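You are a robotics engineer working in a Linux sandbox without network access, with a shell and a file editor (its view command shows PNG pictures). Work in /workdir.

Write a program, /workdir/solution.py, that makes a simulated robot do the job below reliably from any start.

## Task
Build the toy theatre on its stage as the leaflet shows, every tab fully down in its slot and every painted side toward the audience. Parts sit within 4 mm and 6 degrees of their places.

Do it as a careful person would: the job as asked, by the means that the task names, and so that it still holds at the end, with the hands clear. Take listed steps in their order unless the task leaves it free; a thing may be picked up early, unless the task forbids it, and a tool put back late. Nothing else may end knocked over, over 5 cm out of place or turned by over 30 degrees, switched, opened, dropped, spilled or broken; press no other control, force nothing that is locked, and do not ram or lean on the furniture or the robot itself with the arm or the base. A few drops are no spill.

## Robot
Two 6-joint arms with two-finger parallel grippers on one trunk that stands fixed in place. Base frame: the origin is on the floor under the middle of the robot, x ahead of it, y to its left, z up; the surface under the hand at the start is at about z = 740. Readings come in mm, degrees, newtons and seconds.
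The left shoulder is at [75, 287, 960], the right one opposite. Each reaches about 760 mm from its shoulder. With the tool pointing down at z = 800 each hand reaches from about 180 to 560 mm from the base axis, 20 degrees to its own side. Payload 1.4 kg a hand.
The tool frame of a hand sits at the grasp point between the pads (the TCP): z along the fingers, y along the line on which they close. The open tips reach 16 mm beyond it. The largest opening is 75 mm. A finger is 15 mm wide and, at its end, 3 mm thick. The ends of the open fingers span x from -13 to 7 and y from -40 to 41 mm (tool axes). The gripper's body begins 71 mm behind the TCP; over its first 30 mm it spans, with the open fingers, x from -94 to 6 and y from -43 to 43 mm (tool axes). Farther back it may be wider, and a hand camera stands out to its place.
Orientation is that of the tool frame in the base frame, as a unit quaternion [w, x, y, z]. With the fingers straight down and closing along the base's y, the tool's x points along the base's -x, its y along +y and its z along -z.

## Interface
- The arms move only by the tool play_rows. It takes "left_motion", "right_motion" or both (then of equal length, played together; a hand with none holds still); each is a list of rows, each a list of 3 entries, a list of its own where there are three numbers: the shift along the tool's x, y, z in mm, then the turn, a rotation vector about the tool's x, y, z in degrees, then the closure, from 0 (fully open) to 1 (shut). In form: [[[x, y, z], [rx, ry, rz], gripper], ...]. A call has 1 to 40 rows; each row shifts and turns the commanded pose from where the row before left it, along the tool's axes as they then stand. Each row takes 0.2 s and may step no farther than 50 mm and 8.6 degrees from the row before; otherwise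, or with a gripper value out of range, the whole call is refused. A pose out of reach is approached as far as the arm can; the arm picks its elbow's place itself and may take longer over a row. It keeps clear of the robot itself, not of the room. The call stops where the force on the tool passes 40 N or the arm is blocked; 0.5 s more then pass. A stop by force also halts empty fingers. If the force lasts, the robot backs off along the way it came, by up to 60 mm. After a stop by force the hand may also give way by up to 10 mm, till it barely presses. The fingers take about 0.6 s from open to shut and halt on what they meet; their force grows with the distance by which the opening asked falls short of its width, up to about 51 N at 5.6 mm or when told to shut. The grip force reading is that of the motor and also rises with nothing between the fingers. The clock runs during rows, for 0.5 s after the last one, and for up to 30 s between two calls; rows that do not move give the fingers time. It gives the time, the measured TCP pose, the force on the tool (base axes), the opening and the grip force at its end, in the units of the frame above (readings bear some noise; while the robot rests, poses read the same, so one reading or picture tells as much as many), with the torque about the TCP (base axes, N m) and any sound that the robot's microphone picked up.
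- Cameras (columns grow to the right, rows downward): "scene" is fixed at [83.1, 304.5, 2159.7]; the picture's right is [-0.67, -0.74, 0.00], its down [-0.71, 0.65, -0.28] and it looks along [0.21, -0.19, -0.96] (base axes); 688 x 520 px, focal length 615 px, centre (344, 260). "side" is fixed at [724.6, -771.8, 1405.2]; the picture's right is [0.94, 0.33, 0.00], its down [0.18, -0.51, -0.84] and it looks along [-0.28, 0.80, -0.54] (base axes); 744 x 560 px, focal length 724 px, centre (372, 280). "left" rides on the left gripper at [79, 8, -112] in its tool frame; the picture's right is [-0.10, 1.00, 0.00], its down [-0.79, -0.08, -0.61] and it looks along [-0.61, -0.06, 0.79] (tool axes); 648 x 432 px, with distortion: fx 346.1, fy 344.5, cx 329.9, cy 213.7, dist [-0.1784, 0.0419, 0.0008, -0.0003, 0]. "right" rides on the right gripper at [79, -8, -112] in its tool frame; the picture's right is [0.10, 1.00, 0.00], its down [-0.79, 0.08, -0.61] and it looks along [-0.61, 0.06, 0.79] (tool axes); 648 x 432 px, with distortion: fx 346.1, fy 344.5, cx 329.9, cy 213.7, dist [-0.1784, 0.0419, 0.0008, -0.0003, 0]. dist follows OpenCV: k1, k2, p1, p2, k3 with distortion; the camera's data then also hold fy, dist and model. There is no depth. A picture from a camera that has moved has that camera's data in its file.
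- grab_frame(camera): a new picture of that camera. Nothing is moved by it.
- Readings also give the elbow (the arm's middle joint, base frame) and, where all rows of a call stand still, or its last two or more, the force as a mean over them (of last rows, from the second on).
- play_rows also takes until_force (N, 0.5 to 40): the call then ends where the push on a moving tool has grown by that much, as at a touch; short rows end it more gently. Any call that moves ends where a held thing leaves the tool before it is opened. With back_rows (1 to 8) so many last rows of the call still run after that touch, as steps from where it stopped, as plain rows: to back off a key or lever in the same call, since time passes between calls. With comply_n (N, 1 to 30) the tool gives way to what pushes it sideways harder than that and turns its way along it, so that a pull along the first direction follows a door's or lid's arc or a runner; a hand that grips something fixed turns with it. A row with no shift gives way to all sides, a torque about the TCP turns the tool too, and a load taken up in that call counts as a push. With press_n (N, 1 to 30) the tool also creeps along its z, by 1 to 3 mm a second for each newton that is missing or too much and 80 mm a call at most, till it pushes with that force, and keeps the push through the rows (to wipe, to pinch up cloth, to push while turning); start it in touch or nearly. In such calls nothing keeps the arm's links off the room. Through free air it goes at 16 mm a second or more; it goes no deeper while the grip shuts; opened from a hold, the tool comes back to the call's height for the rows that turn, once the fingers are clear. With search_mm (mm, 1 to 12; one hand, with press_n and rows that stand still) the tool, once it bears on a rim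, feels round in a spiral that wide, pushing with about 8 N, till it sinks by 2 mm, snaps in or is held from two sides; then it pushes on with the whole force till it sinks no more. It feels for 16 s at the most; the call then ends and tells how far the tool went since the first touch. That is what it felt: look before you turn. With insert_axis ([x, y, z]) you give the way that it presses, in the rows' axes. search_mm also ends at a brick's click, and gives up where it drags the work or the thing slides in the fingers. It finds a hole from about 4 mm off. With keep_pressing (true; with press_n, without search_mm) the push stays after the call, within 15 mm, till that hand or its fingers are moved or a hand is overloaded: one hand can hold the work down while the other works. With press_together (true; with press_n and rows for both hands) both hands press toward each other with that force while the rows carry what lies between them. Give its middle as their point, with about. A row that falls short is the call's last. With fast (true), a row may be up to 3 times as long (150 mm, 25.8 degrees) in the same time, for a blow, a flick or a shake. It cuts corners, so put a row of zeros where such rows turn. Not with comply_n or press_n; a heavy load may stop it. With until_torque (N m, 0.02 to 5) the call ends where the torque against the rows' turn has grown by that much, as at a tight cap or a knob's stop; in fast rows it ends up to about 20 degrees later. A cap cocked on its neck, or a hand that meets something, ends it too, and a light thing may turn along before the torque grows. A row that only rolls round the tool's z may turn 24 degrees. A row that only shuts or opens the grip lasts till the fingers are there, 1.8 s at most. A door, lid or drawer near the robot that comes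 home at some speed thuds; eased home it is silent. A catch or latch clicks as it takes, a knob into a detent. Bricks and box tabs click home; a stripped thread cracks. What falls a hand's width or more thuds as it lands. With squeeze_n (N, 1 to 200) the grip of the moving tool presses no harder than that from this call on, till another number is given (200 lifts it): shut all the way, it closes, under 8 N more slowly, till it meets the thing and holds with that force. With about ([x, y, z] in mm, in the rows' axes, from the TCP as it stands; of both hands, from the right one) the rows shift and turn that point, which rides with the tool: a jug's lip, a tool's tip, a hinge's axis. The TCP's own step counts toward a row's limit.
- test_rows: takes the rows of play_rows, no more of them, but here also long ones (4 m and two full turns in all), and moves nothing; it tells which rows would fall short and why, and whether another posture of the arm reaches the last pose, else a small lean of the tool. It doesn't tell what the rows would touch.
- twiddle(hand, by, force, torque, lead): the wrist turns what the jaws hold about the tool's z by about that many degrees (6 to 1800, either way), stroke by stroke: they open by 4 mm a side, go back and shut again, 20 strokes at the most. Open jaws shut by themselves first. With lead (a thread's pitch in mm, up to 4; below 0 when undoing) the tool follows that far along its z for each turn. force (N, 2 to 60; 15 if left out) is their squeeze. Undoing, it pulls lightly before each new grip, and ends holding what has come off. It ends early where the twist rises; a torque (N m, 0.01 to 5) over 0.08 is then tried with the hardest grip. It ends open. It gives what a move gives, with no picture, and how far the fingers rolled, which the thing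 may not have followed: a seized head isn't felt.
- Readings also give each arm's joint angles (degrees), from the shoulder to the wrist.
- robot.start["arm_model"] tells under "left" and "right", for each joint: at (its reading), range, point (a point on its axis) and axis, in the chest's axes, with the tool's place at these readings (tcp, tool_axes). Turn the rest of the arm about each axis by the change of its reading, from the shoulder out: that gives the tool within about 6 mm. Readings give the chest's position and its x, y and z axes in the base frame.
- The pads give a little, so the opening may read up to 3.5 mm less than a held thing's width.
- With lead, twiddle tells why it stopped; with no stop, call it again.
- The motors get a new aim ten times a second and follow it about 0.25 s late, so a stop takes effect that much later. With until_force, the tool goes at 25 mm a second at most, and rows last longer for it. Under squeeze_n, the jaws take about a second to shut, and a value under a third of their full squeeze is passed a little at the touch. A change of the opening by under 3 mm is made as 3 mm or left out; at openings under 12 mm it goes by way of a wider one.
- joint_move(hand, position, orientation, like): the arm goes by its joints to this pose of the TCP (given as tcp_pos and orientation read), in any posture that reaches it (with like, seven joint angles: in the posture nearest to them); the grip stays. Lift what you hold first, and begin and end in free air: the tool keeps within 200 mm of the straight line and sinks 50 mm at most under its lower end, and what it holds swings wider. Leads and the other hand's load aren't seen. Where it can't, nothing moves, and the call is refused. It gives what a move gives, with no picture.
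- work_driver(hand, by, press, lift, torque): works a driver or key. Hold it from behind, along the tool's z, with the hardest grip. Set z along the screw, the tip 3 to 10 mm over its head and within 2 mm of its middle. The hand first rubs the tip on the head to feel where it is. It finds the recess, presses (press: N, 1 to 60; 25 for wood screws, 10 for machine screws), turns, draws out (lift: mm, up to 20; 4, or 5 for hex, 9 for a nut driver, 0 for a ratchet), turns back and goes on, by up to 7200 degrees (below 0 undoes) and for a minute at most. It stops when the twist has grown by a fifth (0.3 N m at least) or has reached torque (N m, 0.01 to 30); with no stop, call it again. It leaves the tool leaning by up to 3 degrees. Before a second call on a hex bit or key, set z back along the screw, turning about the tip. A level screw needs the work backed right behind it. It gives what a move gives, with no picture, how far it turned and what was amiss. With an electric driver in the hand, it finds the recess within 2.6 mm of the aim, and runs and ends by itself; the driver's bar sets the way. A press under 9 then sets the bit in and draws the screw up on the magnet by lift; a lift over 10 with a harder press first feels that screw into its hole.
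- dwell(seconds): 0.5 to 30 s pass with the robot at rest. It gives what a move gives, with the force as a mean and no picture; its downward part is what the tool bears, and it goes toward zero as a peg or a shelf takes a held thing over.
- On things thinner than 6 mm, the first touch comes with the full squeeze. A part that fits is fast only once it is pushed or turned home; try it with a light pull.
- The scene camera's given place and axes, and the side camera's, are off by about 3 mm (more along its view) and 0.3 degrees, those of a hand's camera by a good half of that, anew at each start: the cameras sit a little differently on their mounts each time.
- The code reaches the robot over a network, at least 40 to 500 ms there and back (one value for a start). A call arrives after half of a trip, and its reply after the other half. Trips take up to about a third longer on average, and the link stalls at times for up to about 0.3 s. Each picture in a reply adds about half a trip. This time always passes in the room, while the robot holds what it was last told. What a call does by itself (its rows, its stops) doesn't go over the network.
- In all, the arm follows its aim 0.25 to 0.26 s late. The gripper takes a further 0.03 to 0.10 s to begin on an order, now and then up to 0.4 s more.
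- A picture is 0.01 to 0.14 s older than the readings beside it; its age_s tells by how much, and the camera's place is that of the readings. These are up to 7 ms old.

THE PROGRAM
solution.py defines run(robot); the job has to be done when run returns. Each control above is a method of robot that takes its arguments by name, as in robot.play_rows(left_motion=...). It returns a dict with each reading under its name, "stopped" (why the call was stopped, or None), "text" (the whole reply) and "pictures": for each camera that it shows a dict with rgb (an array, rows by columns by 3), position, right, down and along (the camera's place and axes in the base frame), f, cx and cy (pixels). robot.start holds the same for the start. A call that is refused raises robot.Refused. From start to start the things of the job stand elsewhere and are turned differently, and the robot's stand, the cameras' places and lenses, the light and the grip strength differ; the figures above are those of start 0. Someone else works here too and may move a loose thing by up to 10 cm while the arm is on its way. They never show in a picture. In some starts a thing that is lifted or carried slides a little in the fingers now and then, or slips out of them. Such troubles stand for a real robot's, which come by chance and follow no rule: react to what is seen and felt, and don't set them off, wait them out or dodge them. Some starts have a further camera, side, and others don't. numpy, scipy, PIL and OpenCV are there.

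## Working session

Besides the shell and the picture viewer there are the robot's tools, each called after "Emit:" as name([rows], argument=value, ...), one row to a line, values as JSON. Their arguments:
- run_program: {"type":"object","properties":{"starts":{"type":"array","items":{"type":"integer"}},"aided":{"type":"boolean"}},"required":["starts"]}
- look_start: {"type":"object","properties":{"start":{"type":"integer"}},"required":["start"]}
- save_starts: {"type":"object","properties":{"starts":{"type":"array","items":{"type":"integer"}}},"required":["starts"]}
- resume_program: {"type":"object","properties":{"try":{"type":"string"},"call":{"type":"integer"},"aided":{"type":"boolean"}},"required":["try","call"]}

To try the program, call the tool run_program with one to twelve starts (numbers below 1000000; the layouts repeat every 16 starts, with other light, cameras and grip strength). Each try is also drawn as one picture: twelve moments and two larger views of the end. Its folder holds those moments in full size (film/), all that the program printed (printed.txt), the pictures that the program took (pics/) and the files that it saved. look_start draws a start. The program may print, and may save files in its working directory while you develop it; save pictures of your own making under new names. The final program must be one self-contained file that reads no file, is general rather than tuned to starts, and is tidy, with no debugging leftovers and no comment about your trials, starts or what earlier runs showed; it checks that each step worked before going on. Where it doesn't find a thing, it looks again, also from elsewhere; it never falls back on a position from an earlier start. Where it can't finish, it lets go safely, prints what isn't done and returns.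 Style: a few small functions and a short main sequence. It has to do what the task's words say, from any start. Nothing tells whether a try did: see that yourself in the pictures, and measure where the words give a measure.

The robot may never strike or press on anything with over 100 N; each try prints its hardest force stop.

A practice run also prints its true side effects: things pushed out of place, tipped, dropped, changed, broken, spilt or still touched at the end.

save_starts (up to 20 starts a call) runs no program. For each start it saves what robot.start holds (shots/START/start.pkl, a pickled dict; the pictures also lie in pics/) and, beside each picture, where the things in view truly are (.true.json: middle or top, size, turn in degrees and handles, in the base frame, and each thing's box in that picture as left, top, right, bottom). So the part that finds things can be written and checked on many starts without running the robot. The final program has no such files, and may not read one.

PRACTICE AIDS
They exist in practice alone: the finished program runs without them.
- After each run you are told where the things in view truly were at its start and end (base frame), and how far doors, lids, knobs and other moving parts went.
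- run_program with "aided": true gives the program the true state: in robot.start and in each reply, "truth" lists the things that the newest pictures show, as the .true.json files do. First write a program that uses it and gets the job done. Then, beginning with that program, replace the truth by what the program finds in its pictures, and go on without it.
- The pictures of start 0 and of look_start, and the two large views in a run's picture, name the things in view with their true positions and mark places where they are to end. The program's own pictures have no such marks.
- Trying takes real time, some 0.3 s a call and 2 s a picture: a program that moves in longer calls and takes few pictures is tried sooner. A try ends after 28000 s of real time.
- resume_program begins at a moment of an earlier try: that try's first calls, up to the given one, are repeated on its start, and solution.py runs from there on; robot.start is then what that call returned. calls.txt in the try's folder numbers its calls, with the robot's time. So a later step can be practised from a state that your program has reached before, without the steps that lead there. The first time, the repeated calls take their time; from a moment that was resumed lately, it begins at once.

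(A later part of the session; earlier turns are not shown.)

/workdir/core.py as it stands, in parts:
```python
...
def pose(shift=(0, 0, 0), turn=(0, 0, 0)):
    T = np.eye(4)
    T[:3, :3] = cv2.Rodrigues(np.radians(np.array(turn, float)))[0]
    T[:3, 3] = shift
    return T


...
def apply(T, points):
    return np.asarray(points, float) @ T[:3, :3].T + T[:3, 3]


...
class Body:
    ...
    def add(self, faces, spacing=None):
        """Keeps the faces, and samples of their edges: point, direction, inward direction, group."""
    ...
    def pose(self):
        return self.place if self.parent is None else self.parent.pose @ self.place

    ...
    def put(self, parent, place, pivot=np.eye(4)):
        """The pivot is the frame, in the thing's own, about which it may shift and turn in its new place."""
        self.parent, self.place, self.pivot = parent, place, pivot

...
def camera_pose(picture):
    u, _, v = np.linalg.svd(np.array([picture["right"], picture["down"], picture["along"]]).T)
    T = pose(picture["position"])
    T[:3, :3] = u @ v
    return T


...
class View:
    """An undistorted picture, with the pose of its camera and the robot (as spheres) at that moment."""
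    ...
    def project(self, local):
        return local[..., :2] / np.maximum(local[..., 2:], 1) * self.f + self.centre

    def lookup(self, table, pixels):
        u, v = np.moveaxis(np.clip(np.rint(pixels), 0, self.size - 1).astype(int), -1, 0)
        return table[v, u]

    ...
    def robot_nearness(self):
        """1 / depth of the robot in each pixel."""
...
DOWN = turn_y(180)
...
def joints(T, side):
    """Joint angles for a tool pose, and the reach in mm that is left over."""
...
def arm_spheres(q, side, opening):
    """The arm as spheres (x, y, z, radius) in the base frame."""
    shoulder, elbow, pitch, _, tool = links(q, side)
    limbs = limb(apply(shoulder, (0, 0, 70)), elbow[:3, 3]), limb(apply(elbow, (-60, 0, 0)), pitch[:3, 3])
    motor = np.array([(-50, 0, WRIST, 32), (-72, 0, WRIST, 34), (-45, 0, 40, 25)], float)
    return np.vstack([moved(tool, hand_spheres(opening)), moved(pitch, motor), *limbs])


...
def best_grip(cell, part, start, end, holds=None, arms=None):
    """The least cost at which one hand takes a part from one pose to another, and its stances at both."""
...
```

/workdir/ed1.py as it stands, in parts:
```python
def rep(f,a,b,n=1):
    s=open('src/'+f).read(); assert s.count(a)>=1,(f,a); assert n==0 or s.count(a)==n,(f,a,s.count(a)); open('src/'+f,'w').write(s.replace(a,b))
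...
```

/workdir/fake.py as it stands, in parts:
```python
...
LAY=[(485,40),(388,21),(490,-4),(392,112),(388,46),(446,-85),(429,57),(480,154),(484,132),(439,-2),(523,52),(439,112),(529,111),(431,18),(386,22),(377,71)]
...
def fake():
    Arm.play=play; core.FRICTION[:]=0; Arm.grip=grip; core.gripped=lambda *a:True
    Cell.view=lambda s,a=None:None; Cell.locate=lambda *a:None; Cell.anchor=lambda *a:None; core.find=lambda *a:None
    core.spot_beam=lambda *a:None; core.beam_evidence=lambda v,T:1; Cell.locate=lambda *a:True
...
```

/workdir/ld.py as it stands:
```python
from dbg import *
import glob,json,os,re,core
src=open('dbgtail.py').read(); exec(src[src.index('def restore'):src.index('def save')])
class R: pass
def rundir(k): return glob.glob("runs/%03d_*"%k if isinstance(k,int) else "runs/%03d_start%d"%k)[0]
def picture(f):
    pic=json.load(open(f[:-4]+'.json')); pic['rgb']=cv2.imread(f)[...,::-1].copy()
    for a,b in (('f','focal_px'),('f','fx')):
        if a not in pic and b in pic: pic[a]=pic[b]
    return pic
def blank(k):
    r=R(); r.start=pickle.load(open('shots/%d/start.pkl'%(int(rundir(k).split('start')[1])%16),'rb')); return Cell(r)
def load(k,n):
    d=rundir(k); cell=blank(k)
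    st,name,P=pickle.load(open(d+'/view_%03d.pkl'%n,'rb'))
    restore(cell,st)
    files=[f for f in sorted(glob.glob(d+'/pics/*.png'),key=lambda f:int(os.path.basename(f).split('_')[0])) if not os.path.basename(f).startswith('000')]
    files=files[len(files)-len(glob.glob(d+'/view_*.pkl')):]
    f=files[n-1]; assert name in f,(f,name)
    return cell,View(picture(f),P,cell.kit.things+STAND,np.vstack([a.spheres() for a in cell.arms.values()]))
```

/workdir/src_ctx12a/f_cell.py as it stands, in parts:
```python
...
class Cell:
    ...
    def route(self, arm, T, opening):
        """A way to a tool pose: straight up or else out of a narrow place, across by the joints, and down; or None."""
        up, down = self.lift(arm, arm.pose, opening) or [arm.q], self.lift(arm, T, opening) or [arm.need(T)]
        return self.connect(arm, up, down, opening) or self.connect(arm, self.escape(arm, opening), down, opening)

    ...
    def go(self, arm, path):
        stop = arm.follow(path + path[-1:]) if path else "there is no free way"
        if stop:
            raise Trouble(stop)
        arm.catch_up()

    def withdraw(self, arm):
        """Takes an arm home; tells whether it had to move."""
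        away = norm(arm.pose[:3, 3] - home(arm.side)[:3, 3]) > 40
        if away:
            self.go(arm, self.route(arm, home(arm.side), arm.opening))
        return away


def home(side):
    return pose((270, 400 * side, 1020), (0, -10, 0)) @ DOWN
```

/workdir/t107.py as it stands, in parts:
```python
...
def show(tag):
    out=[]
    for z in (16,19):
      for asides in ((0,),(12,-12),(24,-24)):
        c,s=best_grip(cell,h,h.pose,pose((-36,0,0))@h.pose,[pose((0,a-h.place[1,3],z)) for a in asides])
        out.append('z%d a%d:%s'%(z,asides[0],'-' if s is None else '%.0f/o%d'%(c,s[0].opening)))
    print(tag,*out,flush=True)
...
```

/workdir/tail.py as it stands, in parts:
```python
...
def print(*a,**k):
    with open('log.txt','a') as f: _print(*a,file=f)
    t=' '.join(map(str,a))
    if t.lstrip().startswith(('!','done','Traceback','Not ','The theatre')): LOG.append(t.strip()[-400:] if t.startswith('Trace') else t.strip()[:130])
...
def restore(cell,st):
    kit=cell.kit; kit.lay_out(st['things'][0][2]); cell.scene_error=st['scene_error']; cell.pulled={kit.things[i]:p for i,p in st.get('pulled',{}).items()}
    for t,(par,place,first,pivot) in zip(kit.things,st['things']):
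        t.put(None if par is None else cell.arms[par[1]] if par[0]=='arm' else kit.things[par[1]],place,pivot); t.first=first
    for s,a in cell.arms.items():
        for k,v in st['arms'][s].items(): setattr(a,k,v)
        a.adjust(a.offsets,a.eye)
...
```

View /workdir/v/b186.png

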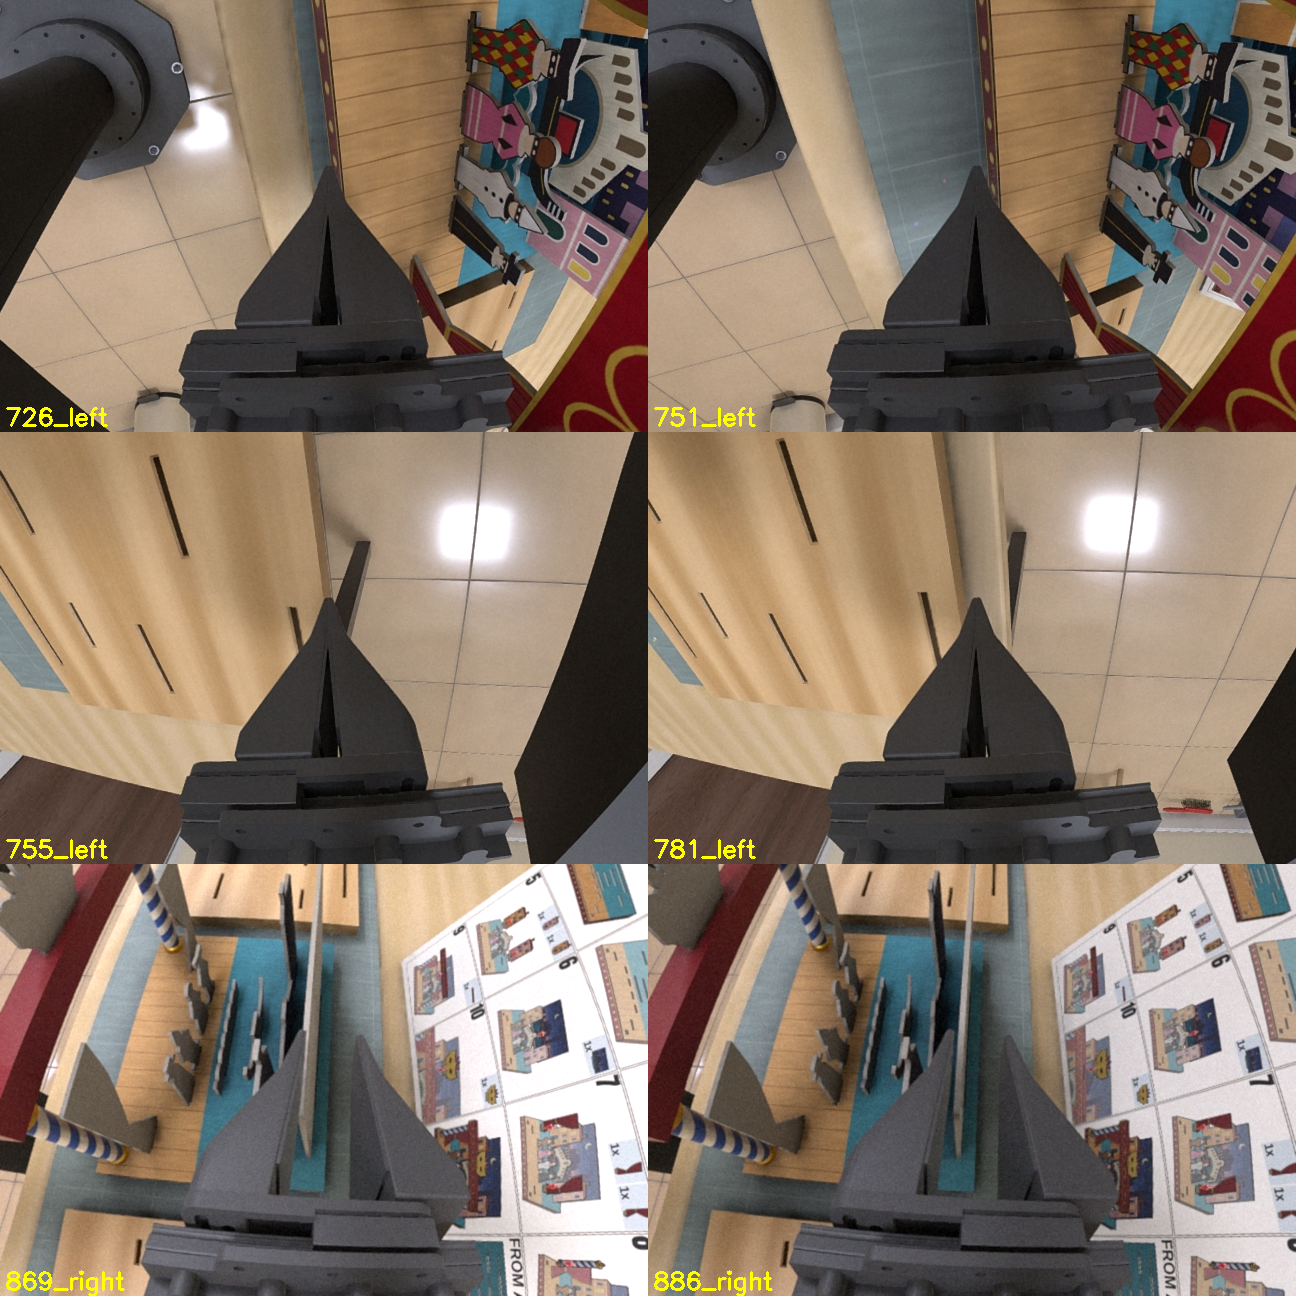

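View /workdir/v/b186s.png

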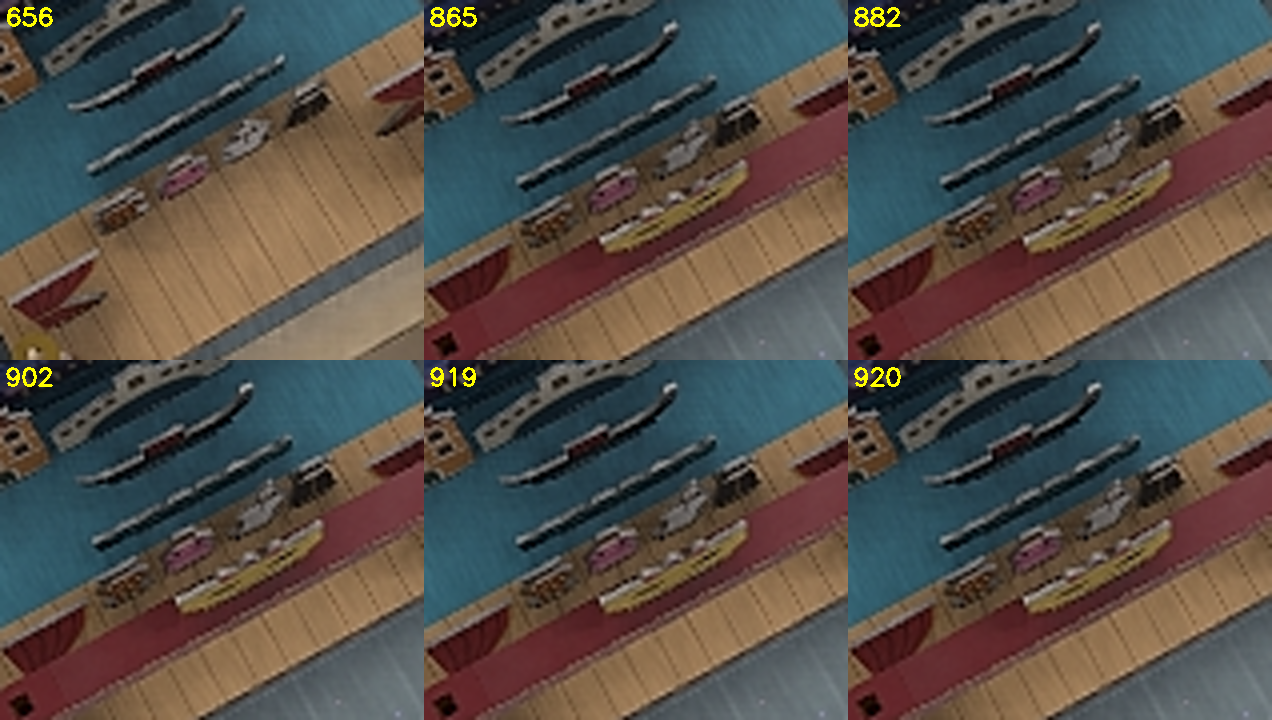

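```bash
cd /workdir && python3 - <<'EOF'
import cv2,numpy as np
t=[]
for f in '726_left 751_left'.split():
    im=cv2.imread('runs/041_start186/pics/%s.png'%f)[0:300,420:620]; im=cv2.convertScaleAbs(im,alpha=1.5)
    im=cv2.resize(np.rot90(im).copy(),None,fx=3.5,fy=3.5,interpolation=cv2.INTER_CUBIC)[150:]
    cv2.putText(im,f,(5,25),0,0.8,(0,255,255),2); t.append(im)
cv2.imwrite('v/b186z.png',np.vstack(t))
EOF
grep -h "== push stage" -A8 runs/03[78]_*/log.txt runs/040*/log.txt | grep -v "left rack\|right rack" | grep "shove\|== push" | cut -c1-100 | head -40
```

```text
== push stage t1406 c482 p114 r1622
       shove 25 t1452 c499 p115 r1662 [ 9.5  2.6 -3.4]
       shove 24 t1468 c514 p117 r1680 [ 7.4  2.8 -4.3]
       shove 24 t1484 c529 p119 r1700 [14.2  3.5 -4. ]
== push stage t2239 c730 p185 r2563
       shove 59 t2298 c755 p186 r2596 [53.9  0.8  0.4]
       shove 27 t2321 c771 p188 r2613 [17.6  0.3 -1.1]
== push stage t2238 c681 p167 r2507
       shove 59 t2297 c706 p168 r2540 [53.2  0.8 -0.6]
       shove 47 t2325 c727 p170 r2559 [40.   0.2 -0.2]
== push stage t1224 c418 p98 r1385
       shove 53 t1257 c440 p99 r1409 [46.1 -2.  -1.4]
       shove 32 t1296 c459 p101 r1437 [27.5 -2.3 -2.6]
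== push stage t2020 c654 p158 r2373
       shove 59 t2089 c680 p159 r2440 [47.7  0.2 -1.8]
       shove 23 t2110 c695 p161 r2464 [ 7.1  1.9 -5.4]
       shove 23 t2132 c710 p163 r2487 [ 6.9  3.6 -4.9]
== push stage t2197 c745 p169 r2543
       shove 59 t2229 c767 p170 r2561 [54.8  0.9  0.7]
       shove 56 t2260 c791 p172 r2585 [52.1  0.5 -0. ]
== push stage t1965 c667 p157 r2351
       shove 59 t2016 c692 p158 r2401 [52.1  0.9 -1.2]
       shove 31 t2037 c709 p160 r2430 [24.3  2.5 -5. ]
== push stage t1898 c668 p164 r3065
       shove 28 t1955 c689 p165 r3129 [23.7  2.1 -3.8]
       shove 59 t2000 c718 p167 r3165 [52.2 -0.9  0.9]
== push stage t1947 c652 p158 r3098
       shove 59 t2008 c680 p159 r3145 [55.6  0.2  1.7]
       shove 26 t2033 c699 p161 r3170 [24.   1.1  2.6]
== push stage t2255 c714 p172 r3442
       shove 59 t2318 c742 p173 r3488 [53.8 -0.6 -0.1]
       shove 52 t2352 c768 p175 r3518 [46.9 -1.2 -1.4]
== push stage t1810 c595 p154 r2853
       shove 56 t1856 c621 p155 r2900 [50.7  0.9 -0.8]
       shove 32 t1898 c643 p157 r2942 [27.3 -1.6 -1.1]
== push stage t1827 c577 p158 r2845
       shove 59 t1892 c606 p159 r2907 [54.6 -0.3 -0. ]
== push stage t2238 c775 p181 r3468
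       shove 59 t2306 c803 p182 r3552 [62.8 -5.3  1. ]
       shove 59 t2357 c832 p184 r3589 [52.6 -0.2  0.4]
```

View /workdir/v/b186z.png

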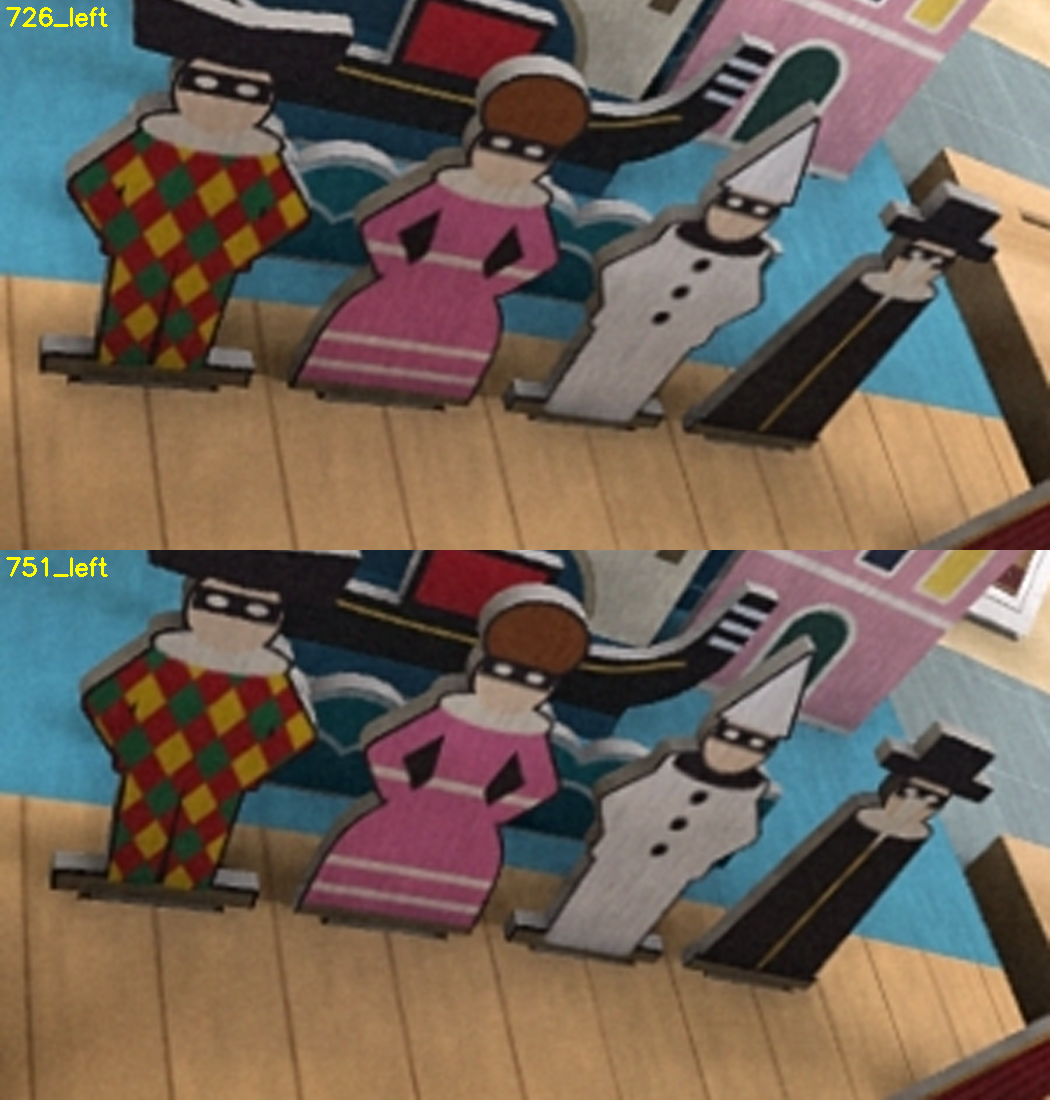

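```bash
cd /workdir && python3 - <<'EOF'
import cv2,numpy as np,json
t=[]
for f in '783_left 808_left 812_right 837_right 839_right 862_right'.split():
    im=cv2.imread('runs/041_start186/pics/%s.png'%f); im=cv2.convertScaleAbs(im,alpha=1.2)
    cv2.putText(im,f,(5,425),0,0.8,(0,255,255),2); t.append(im)
cv2.imwrite('v/b186.png',np.vstack([np.hstack(t[j:j+2]) for j in (0,2,4)]))
for f in '726_left 751_left 755_left 781_left 783_left 808_left 812_right 837_right 839_right 862_right'.split():
    j=json.load(open('runs/041_start186/pics/%s.json'%f)); print(f,j['position'],j['along'])
EOF
awk '$1>=660 && $1<=810' runs/041_start186/calls.txt | awk '{printf "%s:%s%s ",$1,$2,($4=="grab_frame"?"G":"")}'
```

```text
726_left [288.2, 136.2, 911.4] [0.219, -0.6267, -0.7478]
751_left [334.2, 138.1, 911.6] [0.229, -0.6308, -0.7413]
755_left [234.2, 254.0, 921.9] [0.2185, 0.581, -0.784]
781_left [277.5, 259.9, 921.6] [0.1977, 0.5958, -0.7784]
783_left [258.4, 259.5, 914.8] [0.3381, 0.5921, -0.7315]
808_left [300.0, 258.1, 913.6] [0.3262, 0.5928, -0.7363]
812_right [243.4, -310.7, 912.5] [0.1775, 0.6119, -0.7707]
837_right [284.7, -310.2, 912.9] [0.1911, 0.6267, -0.7555]
839_right [291.5, -306.6, 913.8] [0.1819, 0.6221, -0.7615]
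862_right [321.3, -311.9, 911.3] [0.1935, 0.6257, -0.7557]
660:1859.7 661:1859.8G 662:1859.9G 663:1873.6 664:1878.8 665:1895.6 666:1900.6 667:1900.7G 668:1903.7 669:1904.6 670:1905.4 671:1906.2 672:1907.0 673:1907.8 674:1908.7 675:1909.5 676:1910.3 677:1911.1 678:1912.0 679:1912.8 680:1913.8 681:1914.6 682:1915.4 683:1916.2 684:1917.0 685:1917.8 686:1918.6 687:1919.5 688:1920.3 689:1921.1 690:1922.1 691:1923.5 692:1923.6G 693:1934.4 694:1943.0 695:1944.6 696:1944.7G 697:1947.7 698:1948.5 699:1949.3 700:1950.3 701:1951.1 702:1951.9 703:1952.7 704:1953.5 705:1954.3 706:1955.1 707:1955.9 708:1956.7 709:1957.5 710:1958.3 711:1959.1 712:1959.9 713:1960.7 714:1961.5 715:1962.3 716:1963.1 717:1963.9 718:1964.7 719:1965.9 720:1967.3 721:1967.4G 722:1971.4 723:1971.5G 724:1975.4 725:1976.3 726:1977.1 727:1977.9 728:1978.7 729:1979.5 730:1980.3 731:1981.1 732:1981.9 733:1982.7 734:1983.5 735:1984.3 736:1985.1 737:1985.9 738:1986.7 739:1987.7 740:1988.5 741:1989.3 742:1990.1 743:1990.9 744:1991.7 745:1992.5 746:1993.5 747:1994.9 748:1995.0G 749:2005.2 750:2014.3 751:2018.9 752:2019.0G 753:2021.3 754:2022.1 755:2022.9 756:2023.7 757:2024.5 758:2025.3 759:2026.1 760:2026.9 761:2027.7 762:2028.5 763:2029.3 764:2030.1 765:2030.9 766:2031.7 767:2032.5 768:2033.3 769:2034.1 770:2034.9 771:2035.7 772:2036.5 773:2037.3 774:2038.1 775:2039.3 776:2040.7 777:2040.8G 778:2043.1 779:2043.2G 780:2045.4 781:2046.2 782:2047.0 783:2047.8 784:2048.6 785:2049.4 786:2050.2 787:2051.0 788:2051.8 789:2052.6 790:2053.6 791:2054.4 792:2055.2 793:2056.1 794:2056.9 795:2057.7 796:2058.5 797:2059.3 798:2060.1 799:2061.1 800:2062.5 801:2062.6G 802:2071.8 803:2075.2 804:2075.3G 805:2087.5 806:2096.5 807:2098.1 808:2098.2G 809:2101.0 810:2103.0 
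```

View /workdir/v/b186.png

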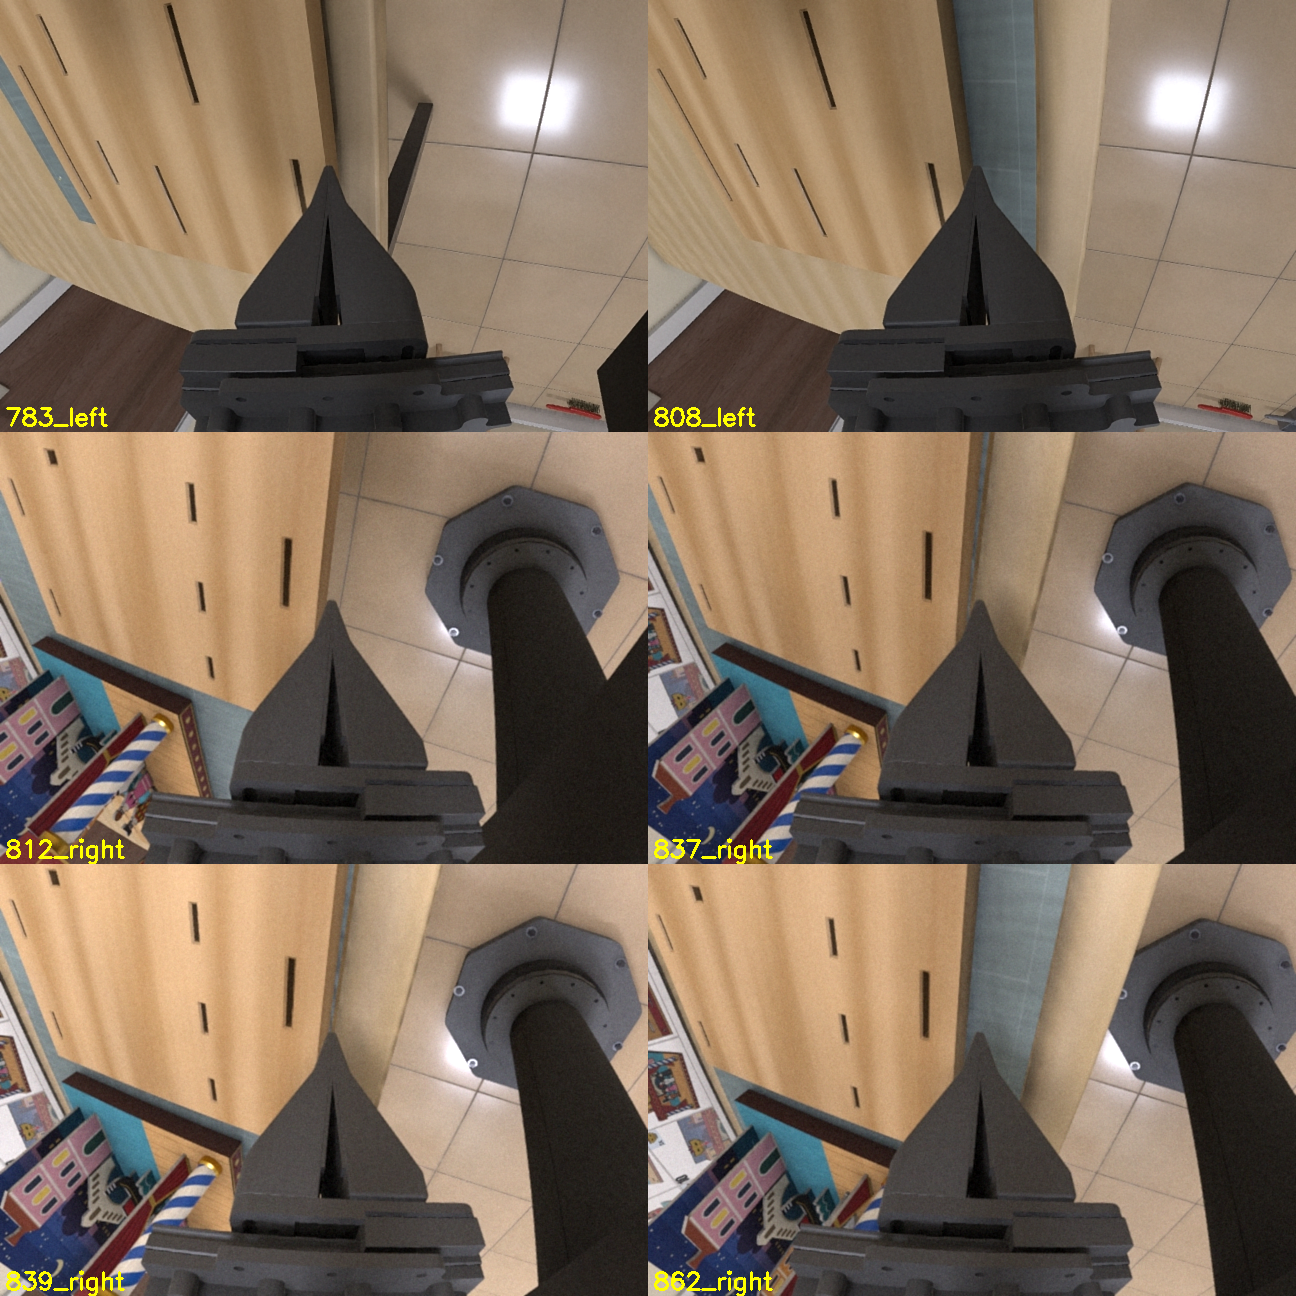

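```bash
cd /workdir && ls -d runs/*/ | wc -l; for d in runs/0[234]*/; do [ -f $d/log.txt ] && awk -v d=$d '/^== review/{r=1} /^== beam|^beam t/{r=0} r&&/look again|press|pick/{print d, $0}' $d/log.txt; done | cut -c1-140; echo; grep -l "== review" runs/*/log.txt | wc -l; grep -H "!press" runs/*/log.txt | cut -c1-100
```

```text
117
runs/027_start56/    !look again bridge t1770 c604 p2 r1409
runs/027_start56/    !look again clown t1789 c607 p3 r1434
runs/027_start56/    pick clown t1820 c610 p4 r1454 right cost 12.5 pinch(-0,36) z=(-0.00,0.50,-0.87) open 29
runs/031_start56/     wrap('look_again',before=lambda cell,part: print('   %slook again'%('!'*part.unseen),part.name,stamp()))
runs/032_start56/    !look again clown t1770 c604 p2 r55
runs/032_start56/    !press clown t1801 c607 p3 r73
runs/032_start56/    pick clown t1844 c622 p6 r125 left cost 4.6 pinch(-0,44) z=(0.00,-0.00,-1.00) open 29
runs/032_start56/    pick clown t1928 c652 p17 r232 left cost 5.7 pinch(0,44) z=(-0.00,-0.64,-0.77) open 29
runs/037_start135/    !look again clown t1844 c585 p145 r2119
runs/037_start135/    !press clown t1880 c589 p146 r2141

41
runs/032_start56/log.txt:   !press clown t1801 c607 p3 r73
runs/037_start135/log.txt:   !press clown t1880 c589 p146 r2141
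```

```bash
cd /workdir && cat > t108.py <<'EOF'
from ld import *
np.set_printoptions(precision=1,suppress=True,linewidth=200)
for k in ((38,154),(38,156),(38,145),(38,151),(38,149)):
    cell=blank(k); f=glob.glob(rundir(k)+'/st_*_end.pkl')[0]; restore(cell,pickle.load(open(f,'rb'))); kit=cell.kit
    out=[]
    for n,p in kit.parts.items():
        if n=='beam': continue
        c,s=best_grip(cell,p,p.pose,p.pose); out.append('%s:%s'%(n,'-' if s is None else '%.0f/o%d'%(c,s[0].opening)))
    print(k,kit.stage.place[:2,3],*out)
    kit.beam.put(None,pose((0,0,0))); kit.parts['crest'].put(None,pose((0,0,0))); out=[]
    for n,p in kit.parts.items():
        if n in('beam','crest'): continue
        c,s=best_grip(cell,p,p.pose,p.pose); out.append('%s:%s'%(n,'-' if s is None else '%.0f/o%d'%(c,s[0].opening)))
    print('   no beam',*out,flush=True)
EOF
python3 t108.py
```

```text
(38, 154) [494.2  53.4] bridge:- wave:- gondola:18/o15 harlequin:- lady:26/o10 clown:- doctor:- orange house:23/o21 pink house:18/o29 backdrop:24/o29 left curtain:- right curtain:- crest:12/o29 left column:16/o33 right column:16/o33
   no beam bridge:- wave:- gondola:18/o15 harlequin:11/o29 lady:10/o29 clown:13/o29 doctor:- orange house:23/o21 pink house:18/o29 backdrop:24/o29 left curtain:15/o21 right curtain:22/o15 left column:9/o47 right column:10/o47
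(38, 156) [491.  115.1] bridge:- wave:23/o10 gondola:16/o15 harlequin:- lady:- clown:- doctor:- orange house:21/o21 pink house:23/o21 backdrop:21/o29 left curtain:- right curtain:- crest:11/o29 left column:15/o33 right column:17/o33
   no beam bridge:- wave:23/o10 gondola:16/o15 harlequin:10/o29 lady:9/o29 clown:12/o29 doctor:- orange house:21/o21 pink house:23/o21 backdrop:21/o29 left curtain:13/o21 right curtain:20/o15 left column:9/o47 right column:10/o47
(38, 145) [386.6  20. ] bridge:- wave:23/o10 gondola:15/o15 harlequin:- lady:18/o15 clown:16/o15 doctor:- orange house:13/o29 pink house:14/o21 backdrop:13/o29 left curtain:- right curtain:- crest:10/o29 left column:13/o33 right column:11/o39
   no beam bridge:- wave:23/o10 gondola:15/o15 harlequin:9/o29 lady:9/o29 clown:9/o29 doctor:10/o29 orange house:13/o29 pink house:14/o21 backdrop:13/o29 left curtain:11/o21 right curtain:11/o29 left column:9/o47 right column:9/o47
(38, 151) [441.9 150.2] bridge:- wave:22/o10 gondola:14/o15 harlequin:- lady:26/o10 clown:- doctor:- orange house:20/o21 pink house:23/o15 backdrop:15/o29 left curtain:- right curtain:- crest:9/o29 left column:14/o47 right column:14/o47
   no beam bridge:- wave:22/o10 gondola:14/o15 harlequin:9/o29 lady:8/o29 clown:11/o29 doctor:11/o29 orange house:20/o21 pink house:23/o15 backdrop:15/o29 left curtain:12/o21 right curtain:12/o29 left column:9/o47 right column:10/o47
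(38, 149) [444.  -79.3] bridge:- wave:25/o10 gondola:17/o15 harlequin:- lady:12/o29 clown:16/o15 doctor:- orange house:16/o21 pink house:15/o21 backdrop:16/o29 left curtain:- right curtain:- crest:10/o29 left column:11/o47 right column:15/o33
   no beam bridge:- wave:25/o10 gondola:17/o15 harlequin:13/o29 lady:10/o29 clown:9/o29 doctor:9/o29 orange house:16/o21 pink house:15/o21 backdrop:16/o29 left curtain:17/o15 right curtain:11/o29 left column:9/o47 right column:9/o47
```

```bash
cd /workdir && python3 - <<'EOF'
import glob,json,numpy as np,pickle
P=[]
for d in glob.glob('runs/0[34]*_start*'):
    f=sorted(glob.glob(d+'/pics/*scene.json'))
    if f: P.append(json.load(open(f[0]))['position'])
P=np.array(P); print(len(P),P.min(0),P.max(0))
s=pickle.load(open('shots/0/start.pkl','rb')); print(s['arm_model']['left']['range'],s['arm_model']['right']['range'])
EOF
grep -n "home(" src/*.py | cut -c1-170; grep -n "def standing" -B2 -A28 src/j_move.py src/k_main.py | head -5; ls -la src
```

```text
69 [ -95.6 -458.1 1746.4] [ 840.   387.8 2208.8]
[[-148.0, 173.0], [-88.0, 118.0], [0.0, 0.0], [2.0, 175.0], [-88.0, 88.0], [2.0, 178.0], [-118.0, 118.0]] [[-148.0, 173.0], [-88.0, 118.0], [0.0, 0.0], [2.0, 175.0], [-88.0, 88.0], [2.0, 178.0], [-118.0, 118.0]]
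src/f_cell.py:100:        return [q for q in map(arm.solve, poses + [home(arm.side)]) if q is not None]
src/f_cell.py:153:        away = norm(arm.pose[:3, 3] - home(arm.side)[:3, 3]) > 40
src/f_cell.py:155:            self.go(arm, self.route(arm, home(arm.side), arm.opening))
src/f_cell.py:159:def home(side):
src/g_survey.py:12:        goal = home(arm.side)
src/i_work.py:179:def press_home(cell, part):
src/i_work.py:212:            press_home(cell, part)
src/j_move.py-212-
src/j_move.py-213-
src/j_move.py:214:def standing(kit):
src/j_move.py-215-    return [part for part in kit.parts.values() if part.parent is kit.stage]
src/j_move.py-216-
total 112
drwxr-xr-x  2 agent agent  4096 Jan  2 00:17 .
drwxr-xr-x 20 agent agent  4096 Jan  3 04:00 ..
-rw-r--r--  1 agent agent  1828 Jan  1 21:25 a_geo.py
-rw-r--r--  1 agent agent 12953 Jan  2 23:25 b_world.py
-rw-r--r--  1 agent agent 11446 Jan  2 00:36 c_vision.py
-rw-r--r--  1 agent agent  3912 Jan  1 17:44 d_kin.py
-rw-r--r--  1 agent agent  7210 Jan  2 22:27 e_arm.py
-rw-r--r--  1 agent agent  8364 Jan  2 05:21 f_cell.py
-rw-r--r--  1 agent agent  8765 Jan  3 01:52 g_survey.py
-rw-r--r--  1 agent agent  7847 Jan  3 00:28 h_plan.py
-rw-r--r--  1 agent agent  8347 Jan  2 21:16 i_work.py
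-rw-r--r--  1 agent agent 11511 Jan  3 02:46 j_move.py
-rw-r--r--  1 agent agent  3677 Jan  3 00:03 k_main.py
```

```bash
cd /workdir && python3 - <<'EOF'
from ed1 import *
rep('f_cell.py','''    def withdraw(self, arm):
        """Takes an arm home; tells whether it had to move."""
        away = norm(arm.pose[:3, 3] - home(arm.side)[:3, 3]) > 40
        if away:
            self.go(arm, self.route(arm, home(arm.side), arm.opening))
''','''    def withdraw(self, arm, swing=0):
        """Takes an arm home; tells whether it had to move."""
        away = norm(arm.pose[:3, 3] - home(arm.side, swing)[:3, 3]) > 40
        if away:
            self.go(arm, self.route(arm, home(arm.side, swing), arm.opening))
''')
rep('f_cell.py','''def home(side):
    return pose((270, 400 * side, 1020), (0, -10, 0)) @ DOWN
''','''def home(side, swing=0):
    """Where a hand waits, swung outward about its shoulder by this angle."""
    return pose((60, 300 * side, 0), (0, 0, swing * side)) @ pose((210, 100 * side, 1020), (0, -10, 0)) @ DOWN
''')
EOF
./build.sh; cat > t109.py <<'EOF'
from ld import *
import fake
seen=set(); res={s:[] for s in (0,25,35,45,60)}
for d in sorted(glob.glob('runs/0[34]*_start*')):
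    st=int(d.split('start')[1]); f=sorted(glob.glob(d+'/pics/*scene.png'))
    if not f or st in seen: continue
    seen.add(st); pic=picture(f[0]); x,y=fake.LAY[st%16][:2]
    for s in res:
        sp=np.vstack([arm_spheres(joints(home(side,s),side)[0],side,30) for side in (1,-1)])
        v=View(pic,camera_pose(pic),[],sp); h=v.robot_nearness()>0; r=[]
        for cx,cy in ((min(x-25,398),y+294),(min(x-25,420),y-294),(x-153,y),(x-200,y+150),(x-200,y-150)):
            r.append(v.lookup(h,v.project(apply(inv(v.pose),[(cx,cy+t,780) for t in range(-130,131,10)]))).mean())
        res[s].append(r)
for s,r in res.items(): r=np.array(r); print(s,len(r),'max',r.max(0).round(2),'n>0.1',(r>0.1).sum(0),joints(home(1,s),1)[0].round())
EOF
python3 t109.py
```

```text
0 65 max [0.63 0.48 0.   0.44 0.41] n>0.1 [24  1  0  8  2] [-24.  -8. 102.  77.  86. -24.]
25 65 max [0.19 0.   0.   0.33 0.11] n>0.1 [1 0 0 2 1] [-49.  -8. 102.  77.  86. -24.]
35 65 max [0.   0.   0.   0.22 0.  ] n>0.1 [0 0 0 2 0] [-59.  -8. 102.  77.  86. -24.]
45 65 max [0.   0.   0.   0.15 0.  ] n>0.1 [0 0 0 1 0] [-69.  -8. 102.  77.  86. -24.]
60 65 max [0. 0. 0. 0. 0.] n>0.1 [0 0 0 0 0] [-84.  -8. 102.  77.  86. -24.]
```

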